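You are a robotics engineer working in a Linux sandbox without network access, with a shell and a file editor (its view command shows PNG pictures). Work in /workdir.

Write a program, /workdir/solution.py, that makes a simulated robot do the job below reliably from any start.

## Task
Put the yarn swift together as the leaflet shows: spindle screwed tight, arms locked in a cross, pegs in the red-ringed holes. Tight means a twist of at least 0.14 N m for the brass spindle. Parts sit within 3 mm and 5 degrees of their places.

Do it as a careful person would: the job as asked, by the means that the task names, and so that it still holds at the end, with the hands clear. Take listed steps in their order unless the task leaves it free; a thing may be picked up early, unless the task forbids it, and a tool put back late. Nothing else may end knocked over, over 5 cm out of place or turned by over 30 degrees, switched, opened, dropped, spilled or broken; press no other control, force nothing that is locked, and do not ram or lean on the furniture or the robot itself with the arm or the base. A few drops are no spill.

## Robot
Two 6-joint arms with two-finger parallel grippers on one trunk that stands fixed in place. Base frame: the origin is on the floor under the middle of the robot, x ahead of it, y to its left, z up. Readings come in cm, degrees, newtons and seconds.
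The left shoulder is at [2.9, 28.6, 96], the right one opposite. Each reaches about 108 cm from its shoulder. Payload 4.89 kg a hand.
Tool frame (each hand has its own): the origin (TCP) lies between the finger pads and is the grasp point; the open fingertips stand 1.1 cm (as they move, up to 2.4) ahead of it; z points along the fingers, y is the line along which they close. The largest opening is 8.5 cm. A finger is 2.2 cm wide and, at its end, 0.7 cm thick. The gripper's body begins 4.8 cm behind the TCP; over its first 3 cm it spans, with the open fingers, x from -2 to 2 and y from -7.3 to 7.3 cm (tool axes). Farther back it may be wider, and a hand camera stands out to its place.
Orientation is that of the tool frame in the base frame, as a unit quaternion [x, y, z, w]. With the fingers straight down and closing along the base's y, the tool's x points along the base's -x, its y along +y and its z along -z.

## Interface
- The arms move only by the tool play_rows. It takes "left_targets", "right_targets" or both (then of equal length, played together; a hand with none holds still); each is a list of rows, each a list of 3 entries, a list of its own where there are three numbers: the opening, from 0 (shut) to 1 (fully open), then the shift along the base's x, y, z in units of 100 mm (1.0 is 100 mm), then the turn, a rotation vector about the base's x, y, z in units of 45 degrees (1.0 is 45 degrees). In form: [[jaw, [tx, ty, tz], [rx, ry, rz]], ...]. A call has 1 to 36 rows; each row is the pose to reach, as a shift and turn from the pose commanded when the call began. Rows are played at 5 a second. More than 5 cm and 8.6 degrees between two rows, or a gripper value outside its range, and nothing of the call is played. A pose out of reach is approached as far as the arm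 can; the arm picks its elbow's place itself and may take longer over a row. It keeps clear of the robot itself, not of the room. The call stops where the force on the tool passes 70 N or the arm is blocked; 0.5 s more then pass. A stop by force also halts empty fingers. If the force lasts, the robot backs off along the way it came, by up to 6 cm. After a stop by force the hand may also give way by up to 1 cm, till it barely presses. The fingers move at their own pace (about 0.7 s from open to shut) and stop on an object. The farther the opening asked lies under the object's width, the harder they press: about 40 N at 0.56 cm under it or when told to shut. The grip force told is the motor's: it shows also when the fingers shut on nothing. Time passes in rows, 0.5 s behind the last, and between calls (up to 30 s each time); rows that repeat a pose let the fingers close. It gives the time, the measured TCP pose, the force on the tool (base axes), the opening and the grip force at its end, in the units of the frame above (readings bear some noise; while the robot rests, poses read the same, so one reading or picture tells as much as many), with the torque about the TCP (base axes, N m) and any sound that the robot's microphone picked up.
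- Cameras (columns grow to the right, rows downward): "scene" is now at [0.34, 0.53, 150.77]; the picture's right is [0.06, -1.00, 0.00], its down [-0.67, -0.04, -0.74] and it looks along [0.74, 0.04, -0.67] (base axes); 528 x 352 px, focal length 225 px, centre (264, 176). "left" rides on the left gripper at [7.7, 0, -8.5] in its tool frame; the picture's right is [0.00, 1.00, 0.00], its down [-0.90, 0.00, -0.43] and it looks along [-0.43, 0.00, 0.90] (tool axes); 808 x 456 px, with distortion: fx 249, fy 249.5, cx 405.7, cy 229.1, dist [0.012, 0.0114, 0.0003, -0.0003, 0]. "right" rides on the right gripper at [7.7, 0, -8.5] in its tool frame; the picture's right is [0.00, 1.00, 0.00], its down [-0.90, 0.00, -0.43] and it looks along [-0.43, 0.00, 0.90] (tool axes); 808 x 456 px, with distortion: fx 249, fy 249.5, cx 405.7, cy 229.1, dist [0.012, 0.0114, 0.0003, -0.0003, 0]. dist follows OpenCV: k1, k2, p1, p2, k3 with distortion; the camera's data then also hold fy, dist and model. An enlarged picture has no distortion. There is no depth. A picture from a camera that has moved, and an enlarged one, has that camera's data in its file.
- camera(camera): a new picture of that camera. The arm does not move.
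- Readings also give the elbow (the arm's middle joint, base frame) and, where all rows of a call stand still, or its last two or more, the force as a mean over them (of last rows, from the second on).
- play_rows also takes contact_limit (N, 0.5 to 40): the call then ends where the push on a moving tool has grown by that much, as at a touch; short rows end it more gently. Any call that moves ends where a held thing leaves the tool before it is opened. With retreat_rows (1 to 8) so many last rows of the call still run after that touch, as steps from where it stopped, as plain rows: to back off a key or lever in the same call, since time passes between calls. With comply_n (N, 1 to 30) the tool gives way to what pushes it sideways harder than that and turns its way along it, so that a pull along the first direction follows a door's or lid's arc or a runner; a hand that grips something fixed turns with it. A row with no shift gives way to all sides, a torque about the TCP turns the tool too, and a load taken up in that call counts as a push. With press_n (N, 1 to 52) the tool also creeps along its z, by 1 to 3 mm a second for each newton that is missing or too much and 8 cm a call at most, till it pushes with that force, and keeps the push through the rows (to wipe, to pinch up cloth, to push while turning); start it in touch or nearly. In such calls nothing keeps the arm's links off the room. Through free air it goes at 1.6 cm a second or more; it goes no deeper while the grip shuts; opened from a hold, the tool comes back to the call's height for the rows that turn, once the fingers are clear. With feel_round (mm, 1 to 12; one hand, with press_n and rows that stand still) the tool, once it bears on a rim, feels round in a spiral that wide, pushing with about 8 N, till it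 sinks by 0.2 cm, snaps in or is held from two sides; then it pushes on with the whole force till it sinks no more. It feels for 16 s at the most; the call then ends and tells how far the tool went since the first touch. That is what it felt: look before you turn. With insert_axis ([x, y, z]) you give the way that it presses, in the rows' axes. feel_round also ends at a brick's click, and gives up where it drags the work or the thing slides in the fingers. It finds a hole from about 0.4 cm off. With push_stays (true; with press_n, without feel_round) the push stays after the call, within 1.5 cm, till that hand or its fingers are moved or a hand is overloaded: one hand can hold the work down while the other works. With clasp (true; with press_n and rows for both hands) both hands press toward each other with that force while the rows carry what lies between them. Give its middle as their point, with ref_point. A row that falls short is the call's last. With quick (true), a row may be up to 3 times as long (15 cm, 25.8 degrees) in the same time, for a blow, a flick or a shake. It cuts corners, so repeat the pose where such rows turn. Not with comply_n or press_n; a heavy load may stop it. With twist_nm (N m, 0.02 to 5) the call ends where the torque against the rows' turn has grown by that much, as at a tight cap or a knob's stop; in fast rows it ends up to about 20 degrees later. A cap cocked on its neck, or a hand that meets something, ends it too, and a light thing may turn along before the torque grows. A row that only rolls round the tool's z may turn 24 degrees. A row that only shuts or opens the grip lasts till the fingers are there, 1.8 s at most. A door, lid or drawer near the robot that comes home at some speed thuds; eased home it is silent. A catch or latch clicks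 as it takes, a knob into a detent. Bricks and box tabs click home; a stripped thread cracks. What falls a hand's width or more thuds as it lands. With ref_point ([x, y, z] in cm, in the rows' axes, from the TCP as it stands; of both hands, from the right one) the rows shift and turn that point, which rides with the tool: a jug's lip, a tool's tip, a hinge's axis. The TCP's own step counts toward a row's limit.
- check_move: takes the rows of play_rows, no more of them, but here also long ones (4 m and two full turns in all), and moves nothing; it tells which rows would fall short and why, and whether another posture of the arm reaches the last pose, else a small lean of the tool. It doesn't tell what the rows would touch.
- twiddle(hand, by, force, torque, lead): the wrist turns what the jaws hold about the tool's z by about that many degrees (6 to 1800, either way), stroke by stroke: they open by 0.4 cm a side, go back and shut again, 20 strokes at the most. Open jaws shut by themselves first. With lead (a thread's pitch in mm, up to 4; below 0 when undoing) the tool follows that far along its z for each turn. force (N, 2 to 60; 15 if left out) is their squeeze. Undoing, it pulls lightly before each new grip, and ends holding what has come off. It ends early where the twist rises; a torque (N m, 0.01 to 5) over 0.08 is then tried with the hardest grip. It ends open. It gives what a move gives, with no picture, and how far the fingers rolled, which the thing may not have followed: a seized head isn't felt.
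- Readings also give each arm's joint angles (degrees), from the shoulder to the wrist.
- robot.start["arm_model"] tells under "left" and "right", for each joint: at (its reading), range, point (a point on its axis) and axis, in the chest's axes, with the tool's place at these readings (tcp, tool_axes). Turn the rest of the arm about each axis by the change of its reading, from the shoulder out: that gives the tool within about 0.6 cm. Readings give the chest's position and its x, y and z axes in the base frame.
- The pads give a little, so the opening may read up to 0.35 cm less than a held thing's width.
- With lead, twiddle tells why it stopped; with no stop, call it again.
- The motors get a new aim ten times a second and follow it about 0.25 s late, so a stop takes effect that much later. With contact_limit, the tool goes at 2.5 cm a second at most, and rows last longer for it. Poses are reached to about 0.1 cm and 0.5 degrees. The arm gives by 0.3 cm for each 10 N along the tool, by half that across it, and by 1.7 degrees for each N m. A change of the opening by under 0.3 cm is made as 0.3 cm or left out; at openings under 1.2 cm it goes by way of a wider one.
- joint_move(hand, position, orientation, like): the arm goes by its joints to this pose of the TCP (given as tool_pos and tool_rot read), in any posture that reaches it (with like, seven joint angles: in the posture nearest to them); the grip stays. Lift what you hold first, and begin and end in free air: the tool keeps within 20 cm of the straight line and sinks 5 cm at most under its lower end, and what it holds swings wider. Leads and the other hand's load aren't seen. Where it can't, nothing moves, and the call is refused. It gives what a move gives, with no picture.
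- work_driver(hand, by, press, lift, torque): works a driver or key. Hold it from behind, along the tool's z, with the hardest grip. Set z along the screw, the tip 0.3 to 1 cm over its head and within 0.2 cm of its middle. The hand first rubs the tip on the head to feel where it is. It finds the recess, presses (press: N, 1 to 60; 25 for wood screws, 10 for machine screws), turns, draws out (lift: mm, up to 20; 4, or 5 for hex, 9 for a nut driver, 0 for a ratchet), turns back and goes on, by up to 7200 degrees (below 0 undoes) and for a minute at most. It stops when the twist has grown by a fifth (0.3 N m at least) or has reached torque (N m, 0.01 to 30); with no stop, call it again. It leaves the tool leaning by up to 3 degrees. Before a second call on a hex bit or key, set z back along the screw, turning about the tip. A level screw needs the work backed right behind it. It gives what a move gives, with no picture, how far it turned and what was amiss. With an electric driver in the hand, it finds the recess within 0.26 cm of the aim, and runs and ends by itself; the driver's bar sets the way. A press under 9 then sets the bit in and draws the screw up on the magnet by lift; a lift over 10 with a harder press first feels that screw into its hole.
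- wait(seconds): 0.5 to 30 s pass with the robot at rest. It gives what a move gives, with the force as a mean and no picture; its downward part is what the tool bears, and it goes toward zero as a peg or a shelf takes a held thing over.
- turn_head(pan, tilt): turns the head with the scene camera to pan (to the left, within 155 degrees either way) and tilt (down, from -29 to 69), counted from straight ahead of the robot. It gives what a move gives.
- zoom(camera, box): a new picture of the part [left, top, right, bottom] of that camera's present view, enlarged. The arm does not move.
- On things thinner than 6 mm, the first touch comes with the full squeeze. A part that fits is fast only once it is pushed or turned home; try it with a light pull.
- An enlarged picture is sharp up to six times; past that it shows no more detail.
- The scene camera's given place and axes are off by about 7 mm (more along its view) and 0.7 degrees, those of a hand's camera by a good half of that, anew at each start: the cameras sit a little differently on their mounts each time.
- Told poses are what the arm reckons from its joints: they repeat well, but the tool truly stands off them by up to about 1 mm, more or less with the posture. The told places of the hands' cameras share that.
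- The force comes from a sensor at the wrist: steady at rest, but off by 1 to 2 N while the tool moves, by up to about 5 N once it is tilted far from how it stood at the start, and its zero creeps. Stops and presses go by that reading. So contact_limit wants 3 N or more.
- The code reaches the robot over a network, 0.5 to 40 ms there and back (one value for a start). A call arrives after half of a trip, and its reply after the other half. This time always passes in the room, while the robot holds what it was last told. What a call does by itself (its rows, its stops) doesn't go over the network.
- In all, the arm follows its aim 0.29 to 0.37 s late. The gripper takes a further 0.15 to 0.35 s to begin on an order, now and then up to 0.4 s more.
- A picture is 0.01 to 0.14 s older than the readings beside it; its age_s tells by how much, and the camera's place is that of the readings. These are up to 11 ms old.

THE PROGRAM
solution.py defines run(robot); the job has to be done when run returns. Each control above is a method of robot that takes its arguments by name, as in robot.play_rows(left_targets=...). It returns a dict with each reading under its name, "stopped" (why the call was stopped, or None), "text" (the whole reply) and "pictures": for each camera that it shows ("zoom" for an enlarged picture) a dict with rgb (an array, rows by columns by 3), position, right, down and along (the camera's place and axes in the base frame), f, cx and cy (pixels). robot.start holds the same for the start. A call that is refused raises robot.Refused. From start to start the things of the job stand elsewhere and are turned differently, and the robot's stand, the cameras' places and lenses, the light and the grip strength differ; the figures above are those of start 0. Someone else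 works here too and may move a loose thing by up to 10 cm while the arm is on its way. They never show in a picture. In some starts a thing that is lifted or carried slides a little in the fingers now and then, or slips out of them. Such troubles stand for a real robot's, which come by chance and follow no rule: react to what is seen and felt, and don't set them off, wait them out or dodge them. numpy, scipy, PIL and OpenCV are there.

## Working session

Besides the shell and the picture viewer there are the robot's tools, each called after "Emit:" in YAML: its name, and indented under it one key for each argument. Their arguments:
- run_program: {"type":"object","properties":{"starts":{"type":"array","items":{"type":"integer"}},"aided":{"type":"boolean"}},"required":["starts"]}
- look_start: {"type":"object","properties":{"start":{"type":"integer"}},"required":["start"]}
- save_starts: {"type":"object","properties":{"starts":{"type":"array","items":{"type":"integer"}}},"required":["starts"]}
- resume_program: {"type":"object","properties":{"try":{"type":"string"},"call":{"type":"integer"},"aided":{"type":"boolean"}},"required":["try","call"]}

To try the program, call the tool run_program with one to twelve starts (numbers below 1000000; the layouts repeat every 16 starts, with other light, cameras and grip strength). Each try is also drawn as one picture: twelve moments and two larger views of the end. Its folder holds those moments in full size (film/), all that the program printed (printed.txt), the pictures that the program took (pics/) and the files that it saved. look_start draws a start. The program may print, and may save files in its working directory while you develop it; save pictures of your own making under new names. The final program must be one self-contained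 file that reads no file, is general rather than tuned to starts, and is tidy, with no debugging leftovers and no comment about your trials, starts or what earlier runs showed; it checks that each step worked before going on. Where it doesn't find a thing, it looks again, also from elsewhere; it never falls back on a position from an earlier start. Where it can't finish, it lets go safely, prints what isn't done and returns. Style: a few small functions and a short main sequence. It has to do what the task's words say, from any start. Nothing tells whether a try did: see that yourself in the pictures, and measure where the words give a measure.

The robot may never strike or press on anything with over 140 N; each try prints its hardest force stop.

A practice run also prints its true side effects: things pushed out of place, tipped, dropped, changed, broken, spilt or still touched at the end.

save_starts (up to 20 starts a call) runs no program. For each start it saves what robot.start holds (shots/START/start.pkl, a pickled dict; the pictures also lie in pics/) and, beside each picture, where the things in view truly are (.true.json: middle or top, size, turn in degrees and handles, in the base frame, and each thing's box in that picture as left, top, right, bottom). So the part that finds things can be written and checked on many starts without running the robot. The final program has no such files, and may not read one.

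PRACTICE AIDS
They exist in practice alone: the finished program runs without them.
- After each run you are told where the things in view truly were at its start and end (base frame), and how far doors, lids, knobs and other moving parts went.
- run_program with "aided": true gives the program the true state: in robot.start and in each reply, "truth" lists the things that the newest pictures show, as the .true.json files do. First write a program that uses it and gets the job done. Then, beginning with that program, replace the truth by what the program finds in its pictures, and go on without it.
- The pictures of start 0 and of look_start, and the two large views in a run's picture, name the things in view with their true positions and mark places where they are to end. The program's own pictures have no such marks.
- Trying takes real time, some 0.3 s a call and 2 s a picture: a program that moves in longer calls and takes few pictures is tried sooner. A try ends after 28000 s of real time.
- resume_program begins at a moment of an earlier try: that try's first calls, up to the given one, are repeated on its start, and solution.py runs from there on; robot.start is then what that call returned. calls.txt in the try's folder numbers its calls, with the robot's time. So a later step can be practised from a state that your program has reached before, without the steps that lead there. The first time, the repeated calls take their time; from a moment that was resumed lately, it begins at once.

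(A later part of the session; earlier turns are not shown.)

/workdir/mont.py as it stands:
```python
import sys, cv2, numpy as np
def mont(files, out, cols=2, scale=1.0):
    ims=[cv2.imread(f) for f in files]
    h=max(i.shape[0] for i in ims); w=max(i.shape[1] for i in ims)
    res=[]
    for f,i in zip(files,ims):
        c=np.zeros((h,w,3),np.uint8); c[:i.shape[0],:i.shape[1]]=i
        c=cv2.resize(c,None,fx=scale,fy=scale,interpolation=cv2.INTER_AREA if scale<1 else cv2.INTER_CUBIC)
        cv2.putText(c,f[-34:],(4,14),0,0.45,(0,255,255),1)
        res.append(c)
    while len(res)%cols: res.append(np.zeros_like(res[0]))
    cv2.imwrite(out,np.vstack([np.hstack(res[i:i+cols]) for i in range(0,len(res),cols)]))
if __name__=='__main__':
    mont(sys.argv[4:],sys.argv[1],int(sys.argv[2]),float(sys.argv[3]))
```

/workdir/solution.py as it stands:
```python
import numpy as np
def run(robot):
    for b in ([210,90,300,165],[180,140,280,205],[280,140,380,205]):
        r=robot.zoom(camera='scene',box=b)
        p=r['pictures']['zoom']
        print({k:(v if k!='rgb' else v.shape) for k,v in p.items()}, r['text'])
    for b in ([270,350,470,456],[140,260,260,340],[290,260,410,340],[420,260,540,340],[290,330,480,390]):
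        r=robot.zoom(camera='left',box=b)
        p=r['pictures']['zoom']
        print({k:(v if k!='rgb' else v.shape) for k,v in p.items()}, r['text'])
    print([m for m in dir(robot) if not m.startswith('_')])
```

View /workdir/v/a.png

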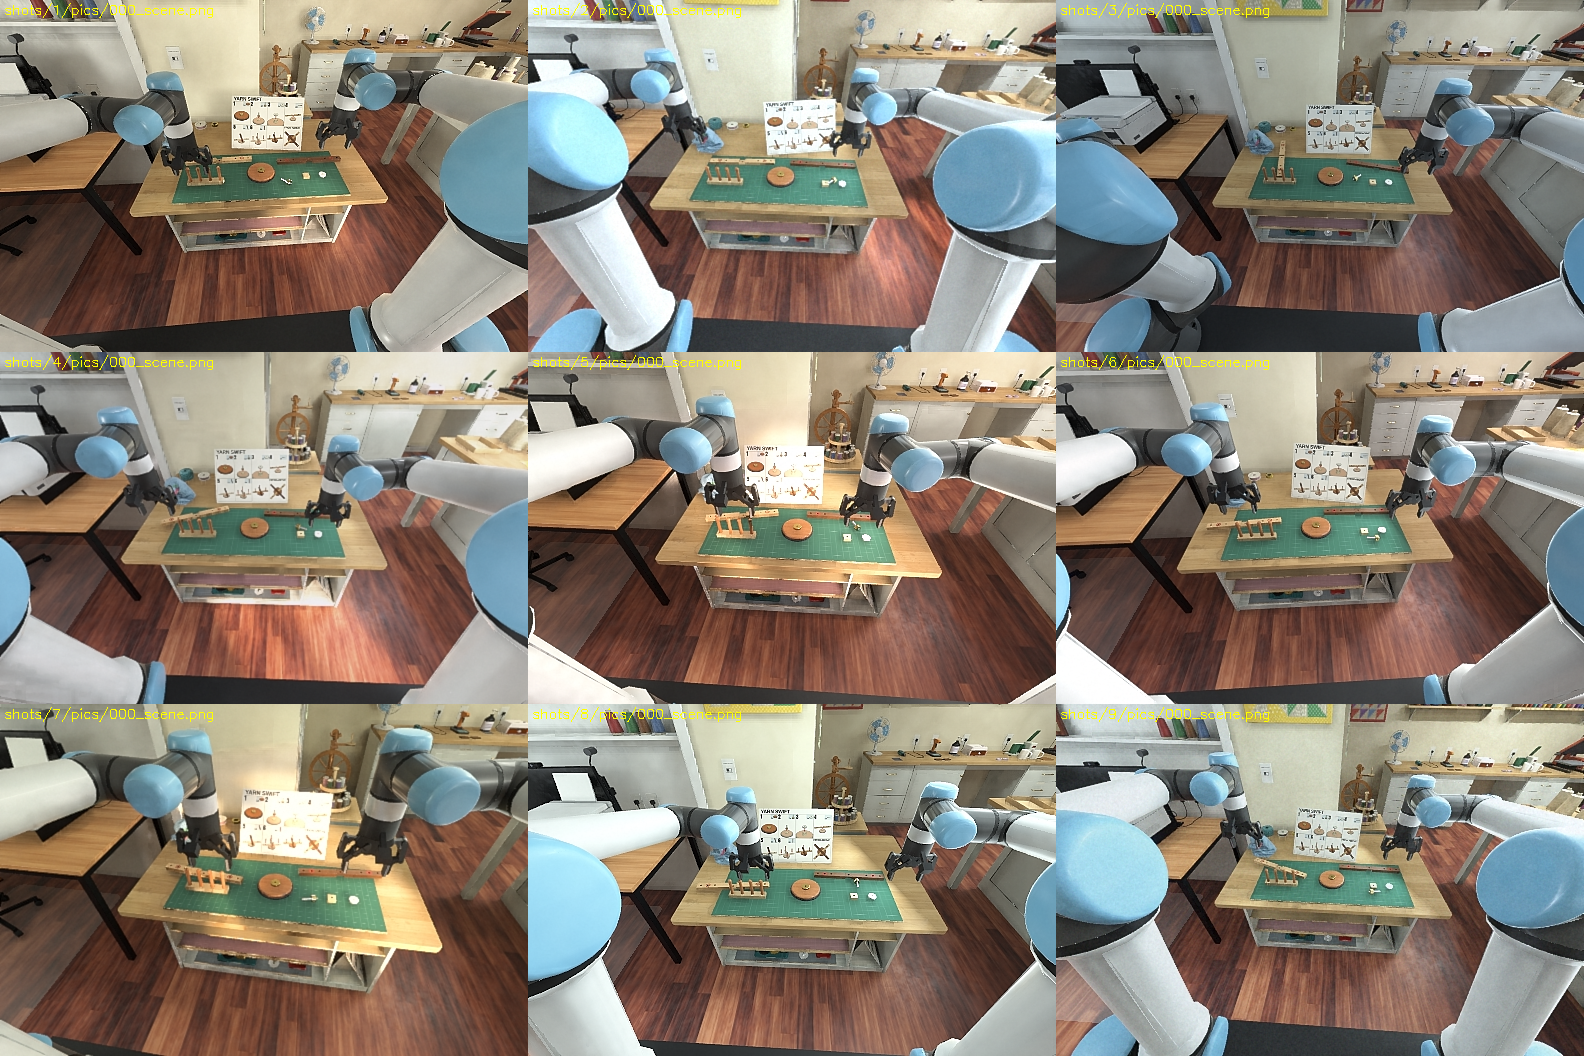

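View /workdir/v/b.png

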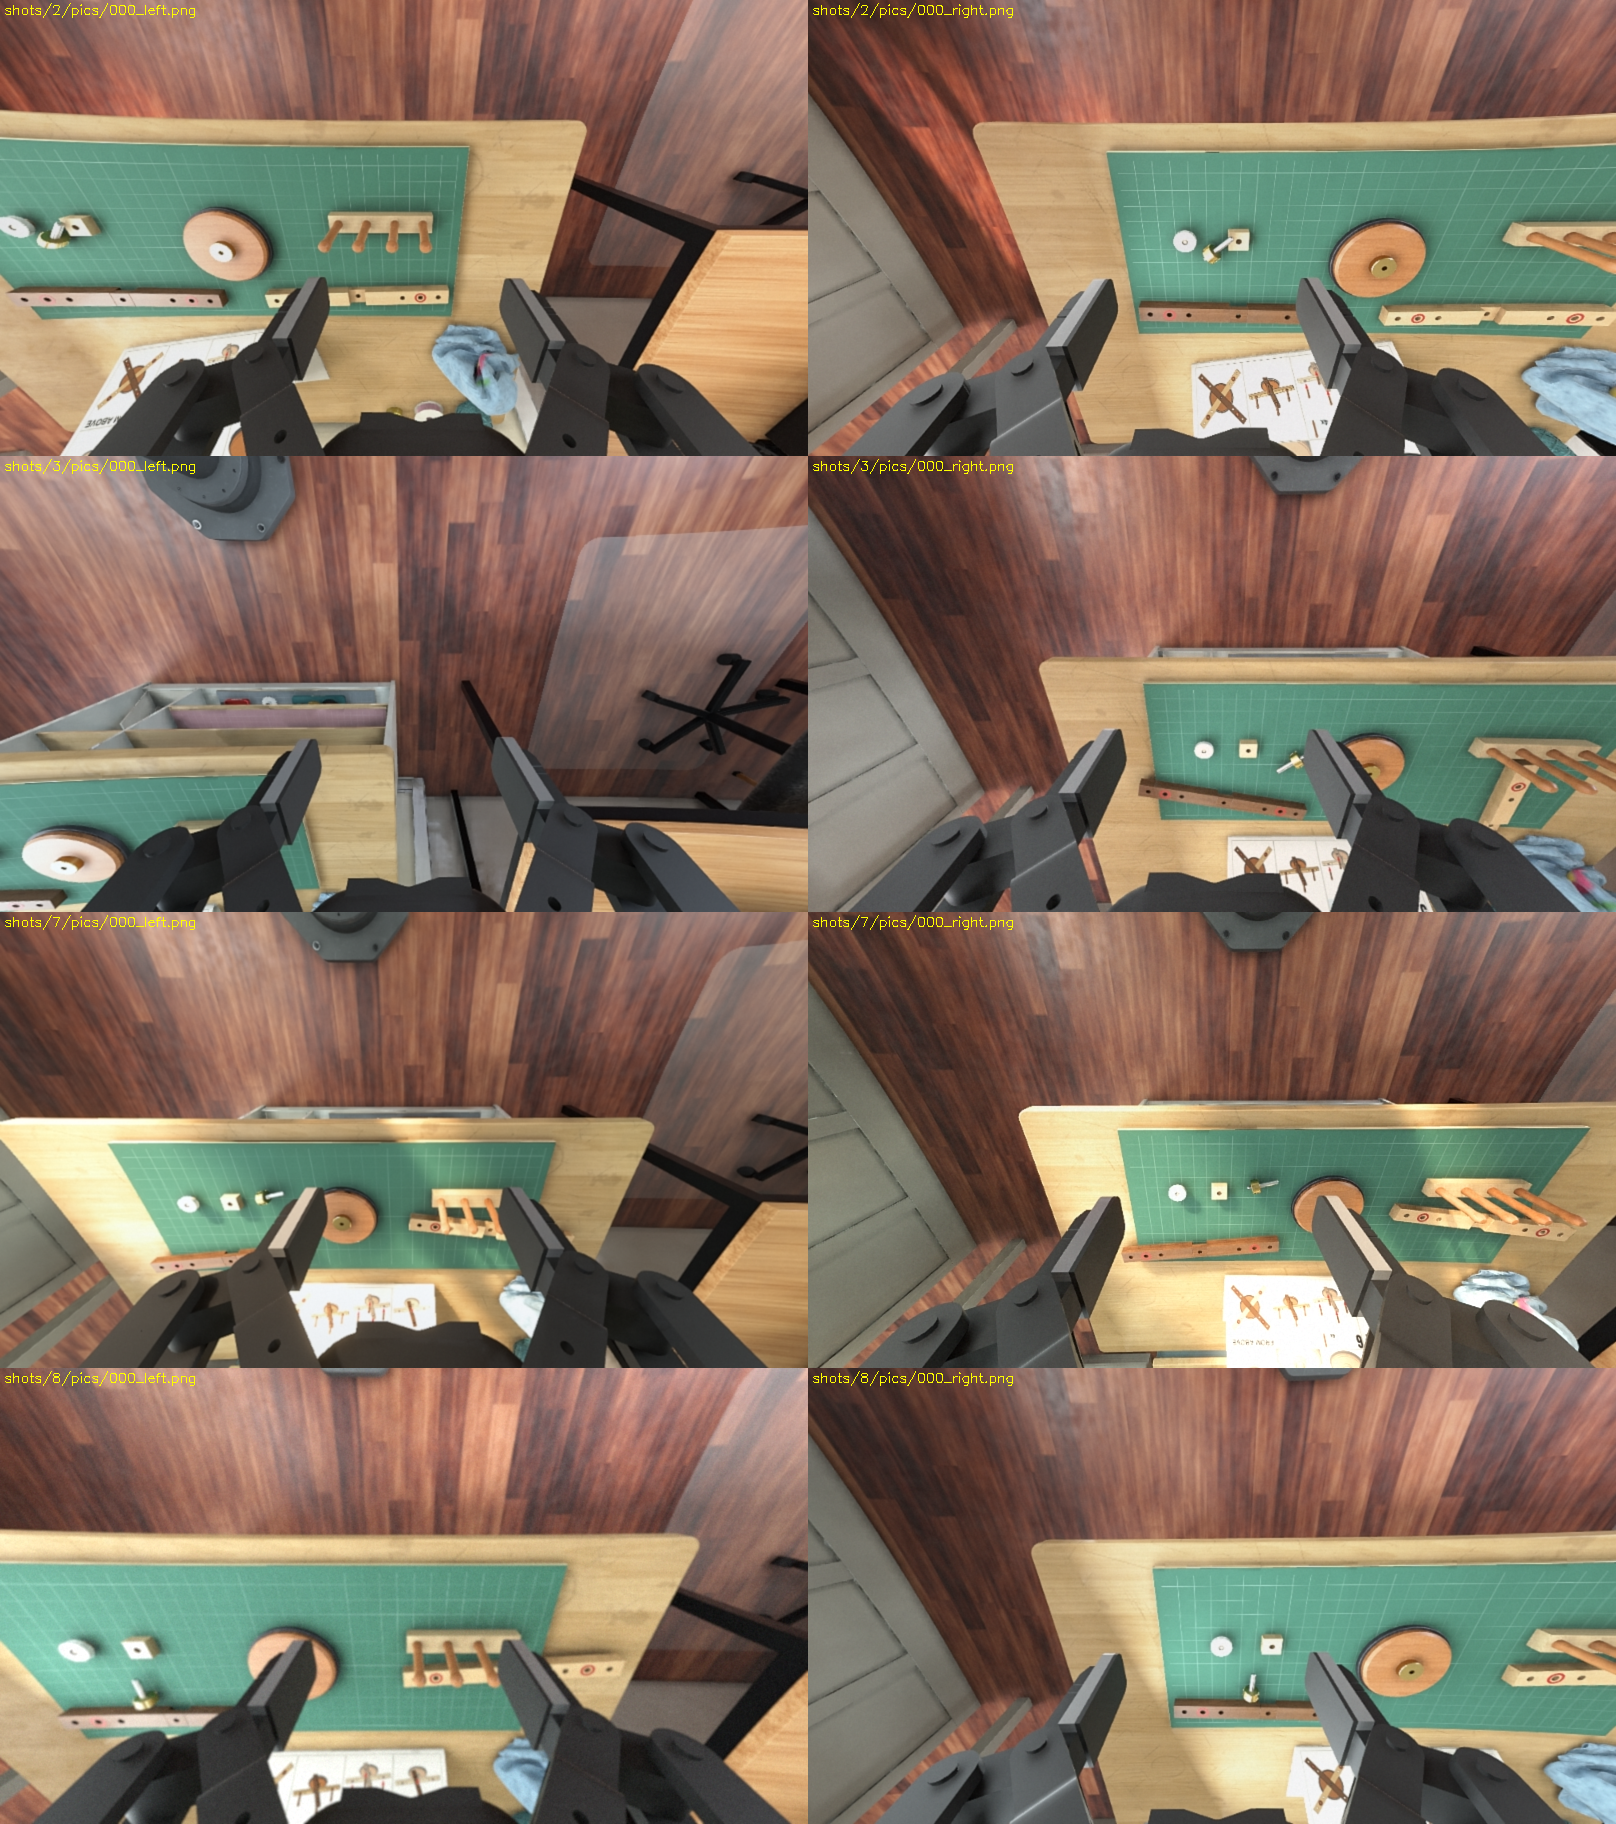

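Emit:
run_program:
  starts: [0]
  aided: true

```text
start 0: the program ran to its end; ended at 0 s after 8 calls; force stops 0; side effects: none; picture: runs/003_start0/film.png
truly, at the start (base frame, cm): bearing ring middle [77.5, -28.5, 76.3], turned -90.0 degrees; pale swift arm middle [96.9, 12.9, 76.0], turned -85.0 degrees; dark swift arm middle [94.5, -27.2, 76.0], turned 77.0 degrees; yarn peg middle [76.5, 38.0, 80.3], turned -90.0 degrees; yarn peg middle [76.5, 33.2, 80.3], turned -90.0 degrees; yarn peg middle [76.5, 28.4, 80.3], turned -90.0 degrees; yarn peg middle [76.5, 23.6, 80.3], turned -90.0 degrees; brass spindle middle [83.4, -23.3, 76.5], turned -53.0 degrees; swift foot middle [81.5, 3.0, 76.6], turned -90.0 degrees
truly, at the end (base frame, cm): bearing ring middle [77.5, -28.5, 76.3], turned -90.0 degrees; pale swift arm middle [96.9, 12.9, 76.0], turned -85.0 degrees; dark swift arm middle [94.5, -27.2, 76.0], turned 77.0 degrees; yarn peg middle [76.5, 38.0, 80.3], turned -90.0 degrees; yarn peg middle [76.5, 33.2, 80.3], turned -90.0 degrees; yarn peg middle [76.5, 28.4, 80.3], turned -90.0 degrees; yarn peg middle [76.5, 23.6, 80.3], turned -90.0 degrees; brass spindle middle [83.4, -23.3, 76.5], turned -53.0 degrees; swift foot middle [81.5, 3.0, 76.6], turned -90.0 degrees
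7]), 'right': array([ 0.0593, -0.9982,  0.    ]), 'down': array([-0.6696, -0.0398, -0.7417]), 'along': array([ 0.7403,  0.044 , -0.6708]), 'f': 1055.5, 'cx': 306.2, 'cy': 403.6, 'age_s': 0.046, 'rgb': (352, 528, 3)} 4.69 times; it has an f, cx and cy of its own
{'position': array([  0.34,   0.53, 150.77]), 'right': array([ 0.0593, -0.9982,  0.    ]), 'down': array([-0.6696, -0.0398, -0.7417]), 'along': array([ 0.7403,  0.044 , -0.6708]), 'f': 1187.4, 'cx': 443.5, 'cy': 194.5, 'age_s': 0.023, 'rgb': (352, 528, 3)} 5.28 times; it has an f, cx and cy of its own
{'position': array([  0.34,   0.53, 150.77]), 'right': array([ 0.0593, -0.9982,  0.    ]), 'down': array([-0.6696, -0.0398, -0.7417]), 'along': array([ 0.7403,  0.044 , -0.6708]), 'f': 1187.4, 'cx': -84.5, 'cy': 194.5, 'age_s': 0.033, 'rgb': (352, 528, 3)} 5.28 times; it has an f, cx and cy of its own
{'position': array([ 45.5 ,  17.41, 115.83]), 'right': array([-5.0e-04,  1.0e+00, -1.1e-03]), 'down': array([9.024e-01, 9.000e-04, 4.309e-01]), 'along': array([ 4.309e-01, -9.000e-04, -9.024e-01]), 'f': 1014.1, 'cx': 547.0, 'cy': -464.1, 'age_s': 0.021, 'rgb': (455, 808, 3)} 4.07 times; it has an f, cx and cy of its own
{'position': array([ 45.5 ,  17.41, 115.83]), 'right': array([-5.0e-04,  1.0e+00, -1.1e-03]), 'down': array([9.024e-01, 9.000e-04, 4.309e-01]), 'along': array([ 4.309e-01, -9.000e-04, -9.024e-01]), 'f': 1424.9, 'cx': 1556.3, 'cy': -171.6, 'age_s': 0.041, 'rgb': (455, 808, 3)} 5.72 times; it has an f, cx and cy of its own
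{'position': array([ 45.5 ,  17.41, 115.83]), 'right': array([-5.0e-04,  1.0e+00, -1.1e-03]), 'down': array([9.024e-01, 9.000e-04, 4.309e-01]), 'along': array([ 4.309e-01, -9.000e-04, -9.024e-01]), 'f': 1423.5, 'cx': 721.1, 'cy': -175.5, 'age_s': 0.051, 'rgb': (455, 808, 3)} 5.72 times; it has an f, cx and cy of its own
{'position': array([ 45.5 ,  17.41, 115.83]), 'right': array([-4.0e-04,  1.0e+00, -1.1e-03]), 'down': array([9.024e-01, 9.000e-04, 4.309e-01]), 'along': array([ 4.309e-01, -9.000e-04, -9.024e-01]), 'f': 1423.5, 'cx': -19.3, 'cy': -175.5, 'age_s': 0.038, 'rgb': (455, 808, 3)} 5.72 times; it has an f, cx and cy of its own
{'position': array([ 45.5 ,  17.41, 115.83]), 'right': array([-4.0e-04,  1.0e+00, -1.1e-03]), 'down': array([9.024e-01, 9.000e-04, 4.309e-01]), 'along': array([ 4.309e-01, -9.000e-04, -9.024e-01]), 'f': 1064.4, 'cx': 491.2, 'cy': -326.8, 'age_s': 0.048, 'rgb': (455, 808, 3)} 4.27 times; it has an f, cx and cy of its own
['Refused', 'start']
```

```bash
cd /workdir; ls -R runs/003_start0 | head -60; cat runs/003_start0/calls.txt; python3 mont.py v/a.png 1 2.5 runs/003_start0/pics/001_zoom.png; python3 mont.py v/b.png 2 1 runs/003_start0/pics/00[2-8]_zoom.png
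```

```text
runs/003_start0:
calls.txt
film
film.png
pics
printed.txt
solution.py

runs/003_start0/film:
00_0s.png
01_0s.png
02_0s.png
03_0s.png
04_0s.png
05_0s.png
06_0s.png
07_0s.png
08_0s.png
09_0s.png
10_0s.png
11_0s.png

runs/003_start0/pics:
000_left.json
000_left.png
000_right.json
000_right.png
000_scene.json
000_scene.png
001_zoom.json
001_zoom.png
002_zoom.json
002_zoom.png
003_zoom.json
003_zoom.png
004_zoom.json
004_zoom.png
005_zoom.json
005_zoom.png
006_zoom.json
006_zoom.png
007_zoom.json
007_zoom.png
008_zoom.json
008_zoom.png
1 0.0 s zoom
2 0.1 s zoom
3 0.1 s zoom
4 0.1 s zoom
5 0.1 s zoom
6 0.1 s zoom
7 0.1 s zoom
8 0.1 s zoom
```

View /workdir/v/a.png

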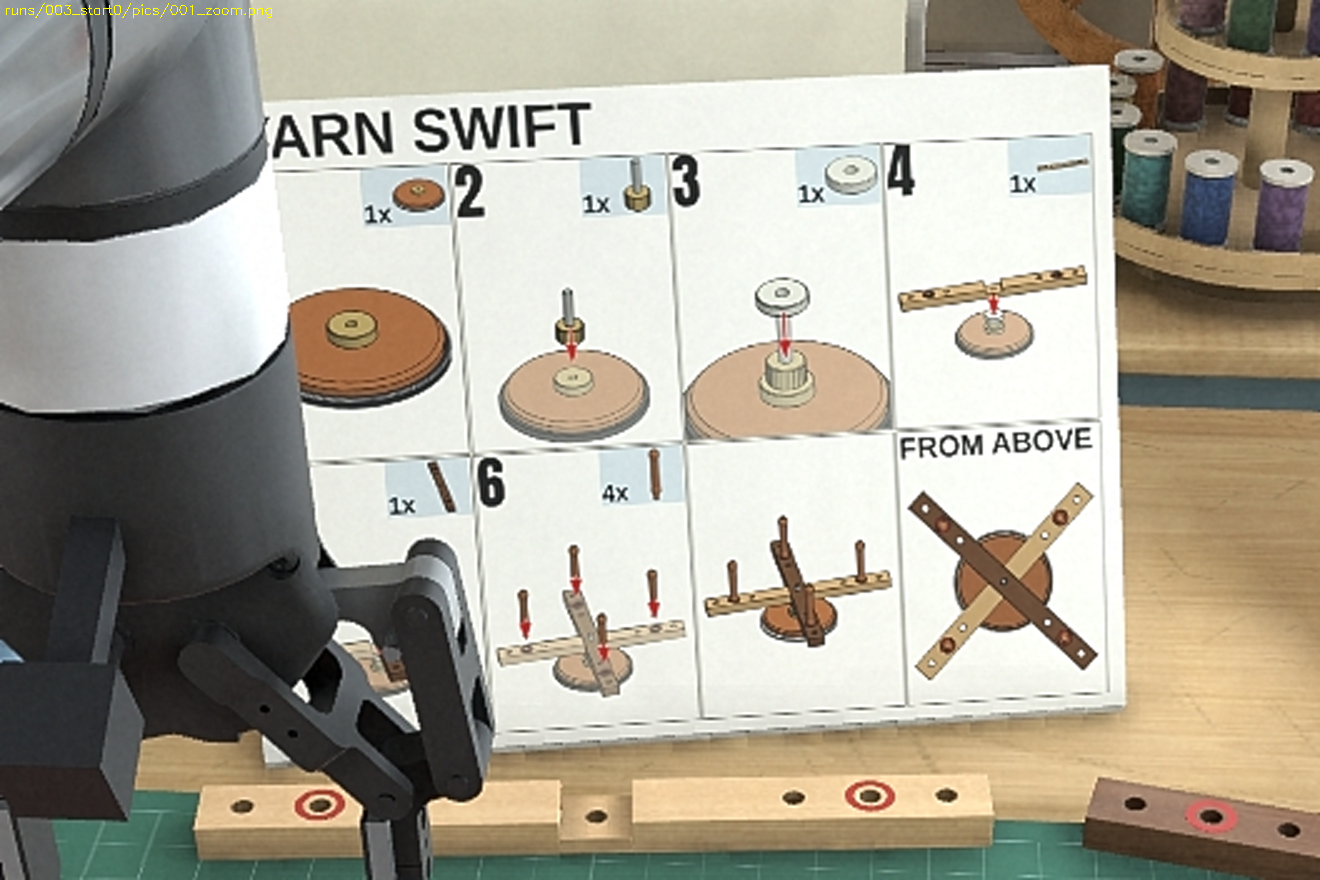

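View /workdir/v/b.png

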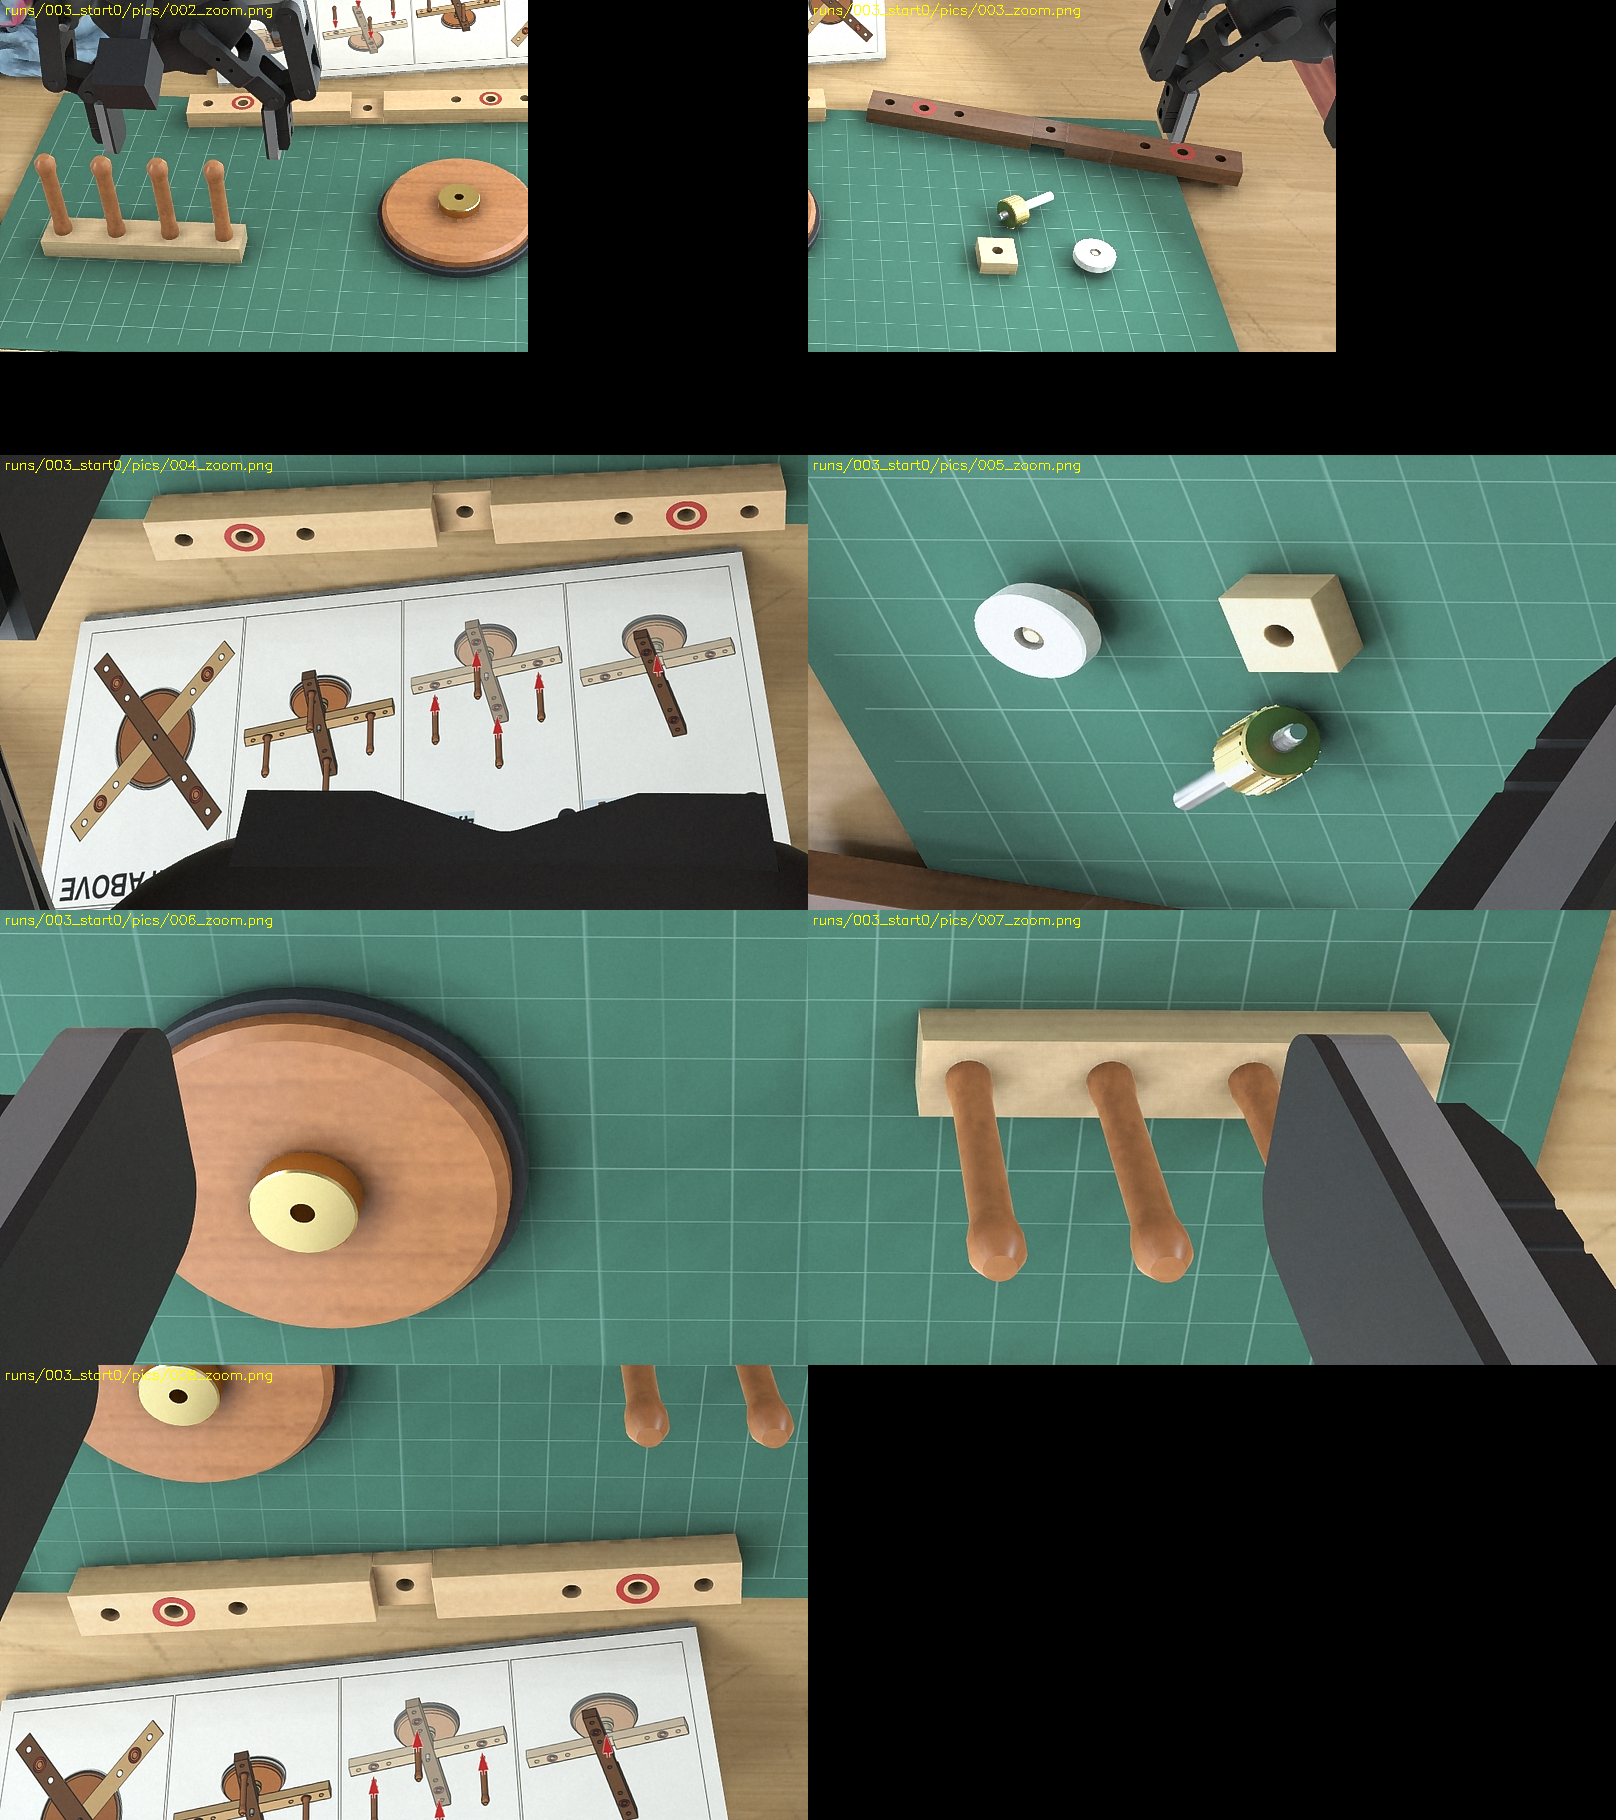

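```bash
cd /workdir; mkdir -p dev; cat > dev/base.py <<'E'
import numpy as np, cv2, pickle, time
from scipy.spatial.transform import Rotation as Rot
UP=np.array([0,0,1.0])
def unit(v): v=np.asarray(v,float); return v/np.linalg.norm(v)
def rv(v): return Rot.from_rotvec(v).as_matrix()
def down(yaw=0.0):
    return rv(UP*np.radians(yaw))@np.diag([-1.0,1,-1])
def ik(side,p,R):
    s=1 if side=='left' else -1
    w=np.asarray(p)-24.2*R[:,2]-[6,42*s,96]
    d=np.hypot(*w[:2])
    az=np.arctan2(w[1],w[0])+s*np.arcsin(13.39/d)
    r=np.array([np.cos(az),np.sin(az),0]); t=np.cross(UP,r)
    a=unit(np.cross(R[:,2],t))
    u=np.array([(w-10*a)@r,(w-10*a)[2]]); L=np.linalg.norm(u)
    el=np.arccos(np.clip((L*L-42.5**2-39.2**2)/(2*42.5*39.2),-1,1))
    sh=np.arctan2(u[0],u[1])-np.arctan2(39.2*np.sin(el),42.5+39.2*np.cos(el))
    w1=sh+el+np.arctan2(a[2],a@r)
    w2=np.arccos(np.clip(-s*R[:,2]@t,-1,1))
    w3=-s*np.arctan2(a@R[:,1],-a@R[:,0])*-1
    return np.degrees([-s*az,sh,0,el,w1,w2,w3]),81.7-L
class Arm:
    def __init__(s,robot,side):
        s.robot=robot; s.side=side; s.jaw=1.0; s.read(robot.start); s.sync()
    def read(s,r):
        s.r=r; k=s.side
        s.p=np.array(r[k+'_tool_pos'],float); s.R=Rot.from_quat(r[k+'_tool_rot']).as_matrix()
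        s.F=np.array(r[k+'_force']); s.T=np.array(r[k+'_ft_torque']); s.w=r[k+'_gripper_width']; s.q=r[k+'_joint angles']; s.g=r[k+'_grasp_force']
        return r
    def sync(s): s.cp=s.p.copy(); s.cR=s.R.copy()
    def play(s,rows,**kw):
        return s.read(s.robot.play_rows(**{s.side+'_targets':rows},**kw))
    def go(s,p=None,R=None,jaw=None,step=4.0,turn=8.0,hold=0,verbose=True,**kw):
        p=s.cp if p is None else np.array(p,float); R=s.cR if R is None else R
        if jaw is not None: s.jaw=jaw
        d=p-s.cp; w=Rot.from_matrix(R@s.cR.T).as_rotvec()
        ang=np.linalg.norm(w)
        if ang>0.5:
            qs=[ik(s.side,s.cp+d*f,rv(w*f)@s.cR)[0][6] for f in np.linspace(0,1,30)]
            if np.abs(np.diff(qs)).max()>180: w=w/ang*(ang-2*np.pi)
        n=int(max(1,np.ceil(np.linalg.norm(d)/step),np.ceil(np.degrees(np.linalg.norm(w))/turn)))
        fs=list(np.arange(1,n+1)/n)+[1.0]*hold; f0=0
        while fs:
            c,fs=fs[:36],fs[36:]
            r=s.play([[float(s.jaw),(d*(f-f0)/10).tolist(),(np.degrees(w)*(f-f0)/45).tolist()] for f in c],**kw)
            f0=c[-1]
            if r['stopped']: break
        if r['stopped'] or kw.get('press_n') or kw.get('comply_n'): s.sync()
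        else: s.cp,s.cR=p,R
        if verbose: print(s.side,'t',r['t'],'p',s.p,'err',np.round(s.p-p,2),'rot err',np.round(np.degrees(Rot.from_matrix(s.R@R.T).as_rotvec()),2),'F',s.F,'T',s.T,'w',s.w,'g',s.g,'stop',r['stopped'])
        return r
def truth(r,name):
    T=r['truth']; T=T['things'] if isinstance(T,dict) else T
    return [t for t in T if name in t['name']]
def proj(pic,P):
    d=np.asarray(P,float)-pic['position']; z=d@pic['along']
    return np.stack([pic['cx']+pic['f']*(d@pic['right'])/z,pic['cy']+pic.get('fy',pic['f'])*(d@pic['down'])/z],-1)
def zoomat(robot,cam,pic,P,w=135):
    u,v=proj(pic,P); h=w*pic['rgb'].shape[0]/pic['rgb'].shape[1]
    return robot.zoom(camera=cam,box=[int(u-w/2),int(v-h/2),int(u+w/2),int(v+h/2)])['pictures']['zoom']
E
cat > dev/t1.py <<'E'
def run(robot):
    L,R=Arm(robot,'left'),Arm(robot,'right')
    print(robot.start['truth'])
    for a in (L,R): print(a.q, ik(a.side,a.p,a.R))
    t0=time.time()
    r=R.go([80,-24,88],down(0)); print(time.time()-t0, r['text'], r['pictures'].keys(), r.keys())
    print(R.q, ik('right',R.p,R.R))
    pic=robot.camera(camera='right')['pictures']['right']
    zoomat(robot,'right',pic,[83.4,-23.3,76.5]); zoomat(robot,'right',pic,[77.5,-28.5,76.5]); zoomat(robot,'right',pic,[77.5,-20.5,76.5])
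    R.go([85,-22,88],down(37)); print(R.q, ik('right',R.p,R.R))
    pic=robot.camera(camera='right')['pictures']['right']
    zoomat(robot,'right',pic,[83.4,-23.3,76.5])
    R.go([76,-22,88],down(-140)); print(R.q, ik('right',R.p,R.R))
    pic=robot.camera(camera='right')['pictures']['right']
    zoomat(robot,'right',pic,[83.4,-23.3,76.5])
    R.go([70,-22,95],down(0))
    R.go([70,-26,82],rv([0,-0.9,0])@down(0)); print(R.q, ik('right',R.p,R.R))
    pic=robot.camera(camera='right')['pictures']['right']
    zoomat(robot,'right',pic,[77.5,-28.5,76.5]); zoomat(robot,'right',pic,[83.4,-23.3,76.5])
    L.go([81.5,3,88],down(0)); print(L.q, ik('left',L.p,L.R))
    pic=robot.camera(camera='left')['pictures']['left']
    zoomat(robot,'left',pic,[81.5,3,78.1])
    L.go([70,10,95],down(0))
    L.go([68,14,84],rv([0.5,0,0])@rv([0,-0.9,0])@down(0)); print(L.q, ik('left',L.p,L.R))
    pic=robot.camera(camera='left')['pictures']['left']
    zoomat(robot,'left',pic,[81.5,3,78.1],200); zoomat(robot,'left',pic,[76.5,23.6,80],260)
    print(robot.check_move(left_targets=[[1,[4,0,0],[0,0,0]]]))
    print(time.time()-t0)
E
cat dev/base.py dev/t1.py > solution.py
```

```text
(no output)
```

Emit:
run_program:
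  starts: [0]
  aided: true

```text
start 0: the program ran to its end; ended at 22 s after 25 calls; force stops 0; side effects: none; picture: runs/004_start0/film.png
truly, at the start (base frame, cm): bearing ring middle [77.5, -28.5, 76.3], turned -90.0 degrees; pale swift arm middle [96.9, 12.9, 76.0], turned -85.0 degrees; dark swift arm middle [94.5, -27.2, 76.0], turned 77.0 degrees; yarn peg middle [76.5, 38.0, 80.3], turned -90.0 degrees; yarn peg middle [76.5, 33.2, 80.3], turned -90.0 degrees; yarn peg middle [76.5, 28.4, 80.3], turned -90.0 degrees; yarn peg middle [76.5, 23.6, 80.3], turned -90.0 degrees; brass spindle middle [83.4, -23.3, 76.5], turned -53.0 degrees; swift foot middle [81.5, 3.0, 76.6], turned -90.0 degrees
truly, at the end (base frame, cm): bearing ring middle [77.5, -28.5, 76.3], turned -90.0 degrees; pale swift arm middle [96.9, 12.9, 76.0], turned -85.0 degrees; dark swift arm middle [94.5, -27.2, 76.0], turned 77.0 degrees; yarn peg middle [76.5, 38.0, 80.3], turned -90.0 degrees; yarn peg middle [76.5, 33.2, 80.3], turned -90.0 degrees; yarn peg middle [76.5, 28.4, 80.3], turned -90.0 degrees; yarn peg middle [76.5, 23.6, 80.3], turned -90.0 degrees; brass spindle middle [83.4, -23.3, 76.5], turned -53.0 degrees; swift foot middle [81.5, 3.0, 76.6], turned -90.0 degrees; yarn swift project board middle [81.5, 3.0, 75.4], turned -90.0 degrees
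0.1 -0.2  0.6] T [0.03 0.01 0.  ] w 8.51 g 0.1 stop None
[18.3, 56.5, 0.0, 44.3, 100.6, 90.0, 18.3] (array([ 18.27279549,  56.44377346,   0.        ,  44.30831542,
       100.64327569,  89.96407081, -18.27276138]), np.float64(6.0214665491516115))
left t 20.1 p [70.   10.03 95.04] err [0.   0.03 0.04] rot err [-0.11 -0.11  0.  ] F [ 0.4 -0.6  0.1] T [ 0.1   0.07 -0.01] w 8.51 g 0.1 stop None
left t 22.3 p [67.97 14.   84.02] err [-0.03  0.    0.02] rot err [-0.02  0.12 -0.16] F [-1.6  0.  -1.2] T [ 0.05 -0.31  0.01] w 8.51 g 0.1 stop None
[25.3, 46.0, 0.0, 109.1, 201.8, 127.0, -5.4] (array([ 25.30877154,  45.97780046,   0.        , 109.11938292,
       201.8374255 , 127.01642799,   5.38705683]), np.float64(34.24965884949203))
{'stopped': None, 'text': 'left hand would fall short: row 1 (row 1: joint 3 at its end (1 is at the shoulder); short by 1.6 cm and 0.0 degrees; no clear posture reaches the last pose from here)', 'left hand would fall short': 'row 1 (row 1: joint 3 at its end (1 is at the shoulder); short by 1.6 cm and 0.0 degrees; no clear posture reaches the last pose from here)', 'truth': [{'name': 'bearing ring', 'centre': [77.5, -28.5, 76.3], 'size': [3.6, 3.6, 0.8], 'yaw': -90.0, 'tilt': 0, 'foot_top_z': [75.9, 76.7]}, {'name': 'pale swift arm', 'centre': [96.9, 12.9, 76.0], 'size': [36.0, 3.2, 1.8], 'yaw': -85.0, 'tilt': 0, 'foot_top_z': [75.1, 76.9]}, {'name': 'dark swift arm', 'centre': [94.5, -27.2, 76.0], 'size': [36.0, 3.2, 1.8], 'yaw': 77.0, 'tilt': 0, 'foot_top_z': [75.1, 76.9]}, {'name': 'yarn peg', 'centre': [76.5, 38.0, 80.3], 'size': [1.7, 1.7, 10.1], 'yaw': -90.0, 'tilt': 0, 'foot_top_z': [75.3, 85.4]}, {'name': 'yarn peg', 'centre': [76.5, 33.2, 80.3], 'size': [1.7, 1.7, 10.1], 'yaw': -90.0, 'tilt': 0, 'foot_top_z': [75.3, 85.4]}, {'name': 'yarn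 peg', 'centre': [76.5, 28.4, 80.3], 'size': [1.7, 1.7, 10.1], 'yaw': -90.0, 'tilt': 0, 'foot_top_z': [75.3, 85.4]}, {'name': 'yarn peg', 'centre': [76.5, 23.6, 80.3], 'size': [1.7, 1.7, 10.1], 'yaw': -90.0, 'tilt': 0, 'foot_top_z': [75.3, 85.4]}, {'name': 'brass spindle', 'centre': [83.4, -23.3, 76.5], 'size': [2.8, 2.8, 6.2], 'yaw': -53.0, 'tilt': 90, 'foot_top_z': [75.1, 77.9]}, {'name': 'swift foot', 'centre': [81.5, 3.0, 76.6], 'size': [15.0, 15.0, 3.0], 'yaw': -90.0, 'tilt': 0, 'foot_top_z': [75.1, 78.1]}, {'name': 'yarn swift project board', 'centre': [81.5, 3.0, 75.4], 'size': [84.0, 35.0, 2.9], 'yaw': -90.0, 'tilt': 0, 'foot_top_z': [74.0, 76.9]}], 'pictures': {}}
22.51029920578003
```

```bash
cd /workdir; grep -v "^\[{'name\|^{'stopped" runs/004_start0/printed.txt | cut -c1-250; ls runs/004_start0/pics/*.png | xargs -n1 basename | tr '\n' ' '; python3 mont.py v/b.png 2 1 $(ls runs/004_start0/pics/*zoom.png | head -10)
```

```text
[13.0, 4.0, 0.0, 95.9, 100.0, 90.0, 13.0] (array([ 12.99920558,   4.01483701,   0.        ,  95.95354335,
        99.96838036,  90.        , -12.99920558]), np.float64(26.95250570132309))
[1.5, 2.6, 0.0, 96.8, 99.3, 90.0, 1.6] (array([ 1.53496945,  2.55668267,  0.        , 96.77712476, 99.33380743,
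       90.        , -1.53496945]), np.float64(27.388961103301924))
right t 2.3 p [ 79.99 -23.94  87.98] err [-0.01  0.06 -0.02] rot err [0.   0.23 0.  ] F [ 0.  -0.3 -0.3] T [ 0.07 -0.01  0.01] w 8.51 g 0.1 stop None
1.4289727210998535 t: 2.3
left_tool_pos: [53.24, 17.36, 107.42]
left_tool_rot: [0.0, 1.0, 0.0, 0.0]
left_force: [0.1, -0.4, -0.1]
left_ft_torque: [0.07, 0.02, 0.0]
left_gripper_width: 8.51
left_grasp_force: 0.0
left_joint angles: [13.0, 4.0, 0.0, 95.9, 100.0, 90.0, 13.0]
left_elbow: [8.7, 40.71, 138.4]
right_tool_pos: [79.99, -23.94, 87.98]
right_tool_rot: [0.0, 1.0, 0.0, -0.002]
right_force: [0.0, -0.3, -0.3]
right_ft_torque: [0.07, -0.01, 0.01]
right_gripper_width: 8.51
right_grasp_force: 0.1
right_joint angles: [3.6, 42.7, 0.0, 69.8, 112.4, 90.0, 3.6]
right_elbow: [34.69, -39.5, 127.2]
right joints allow a turn about the tool's z of: [170.0, -170.0]
chest position: [0.0, 0.01, 96.0]
chest axes: [[1.0, 0.0001, 0.0], [-0.0001, 1.0, -0.0001], [0.0, 0.0001, 1.0]]
head pan, tilt: [3.4, 42.1] dict_keys([]) dict_keys(['stopped', 'text', 't', 'left_tool_pos', 'left_tool_rot', 'left_force', 'left_ft_torque', 'left_gripper_width', 'left_grasp_force', 'left_joint angles', 'left_elbow', 'right_tool_pos', 'right_tool_
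[3.6, 42.7, 0.0, 69.8, 112.4, 90.0, 3.6] (array([  3.58657841,  42.75183642,   0.        ,  69.72738254,
       112.25048502,  89.98566311,  -3.5865498 ]), np.float64(14.637447473152818))
right t 4.0 p [ 84.97 -22.02  88.  ] err [-0.03 -0.02  0.  ] rot err [-0.11  0.33  0.09] F [ 0.4 -0.1  0. ] T [0.03 0.06 0.  ] w 8.51 g 0.1 stop None
[4.8, 50.5, 0.0, 55.4, 105.7, 90.1, -32.4] (array([  4.76184181,  50.5209323 ,   0.        ,  55.41599975,
       105.60302674,  90.08190221,  32.32525821]), np.float64(9.352371198765695))
right t 9.3 p [ 76.02 -21.99  88.01] err [0.02 0.01 0.01] rot err [-0.18 -0.19 -0.01] F [ 0.2 -0.2 -0.1] T [0.03 0.03 0.  ] w 8.51 g 0.1 stop None
[5.4, 38.3, 0.0, 77.7, 116.1, 90.2, 145.4] (array([   5.4185773 ,   38.23378448,    0.        ,   77.79698945,
        116.19930163,   90.19291817, -145.43250561]), np.float64(18.082428972840304))
right t 13.6 p [ 69.95 -22.01  94.98] err [-0.05 -0.01 -0.02] rot err [ 0.23  0.11 -0.11] F [ 0.5 -0.6  0. ] T [0.1  0.08 0.01] w 8.51 g 0.0 stop None
right t 15.7 p [ 70.   -26.01  82.01] err [ 0.   -0.01  0.01] rot err [0.21 0.13 0.1 ] F [-2.1 -0.9  0.4] T [-0.02 -0.11  0.19] w 8.51 g 0.0 stop None
[3.2, 43.1, 0.0, 121.2, 215.6, 92.3, 2.0] (array([  3.16471008,  43.12350153,   0.        , 121.19395257,
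       215.72114624,  92.26780818,  -2.07308821]), np.float64(41.486509320443986))
left t 18.4 p [81.45  2.97 87.96] err [-0.05 -0.03 -0.04] rot err [0.   0.11 0.  ] F [ 0.1 -0.2  0.6] T [0.03 0.01 0.  ] w 8.51 g 0.1 stop None
[18.3, 56.5, 0.0, 44.3, 100.6, 90.0, 18.3] (array([ 18.27279549,  56.44377346,   0.        ,  44.30831542,
       100.64327569,  89.96407081, -18.27276138]), np.float64(6.0214665491516115))
left t 20.1 p [70.   10.03 95.04] err [0.   0.03 0.04] rot err [-0.11 -0.11  0.  ] F [ 0.4 -0.6  0.1] T [ 0.1   0.07 -0.01] w 8.51 g 0.1 stop None
left t 22.3 p [67.97 14.   84.02] err [-0.03  0.    0.02] rot err [-0.02  0.12 -0.16] F [-1.6  0.  -1.2] T [ 0.05 -0.31  0.01] w 8.51 g 0.1 stop None
[25.3, 46.0, 0.0, 109.1, 201.8, 127.0, -5.4] (array([ 25.30877154,  45.97780046,   0.        , 109.11938292,
       201.8374255 , 127.01642799,   5.38705683]), np.float64(34.24965884949203))
22.51029920578003
000_left.png 000_right.png 000_scene.png 002_right.png 003_zoom.png 004_zoom.png 005_zoom.png 007_right.png 008_zoom.png 011_right.png 012_zoom.png 016_right.png 017_zoom.png 018_zoom.png 020_left.png 021_zoom.png 025_left.png 026_zoom.png 027_zoom.png 
```

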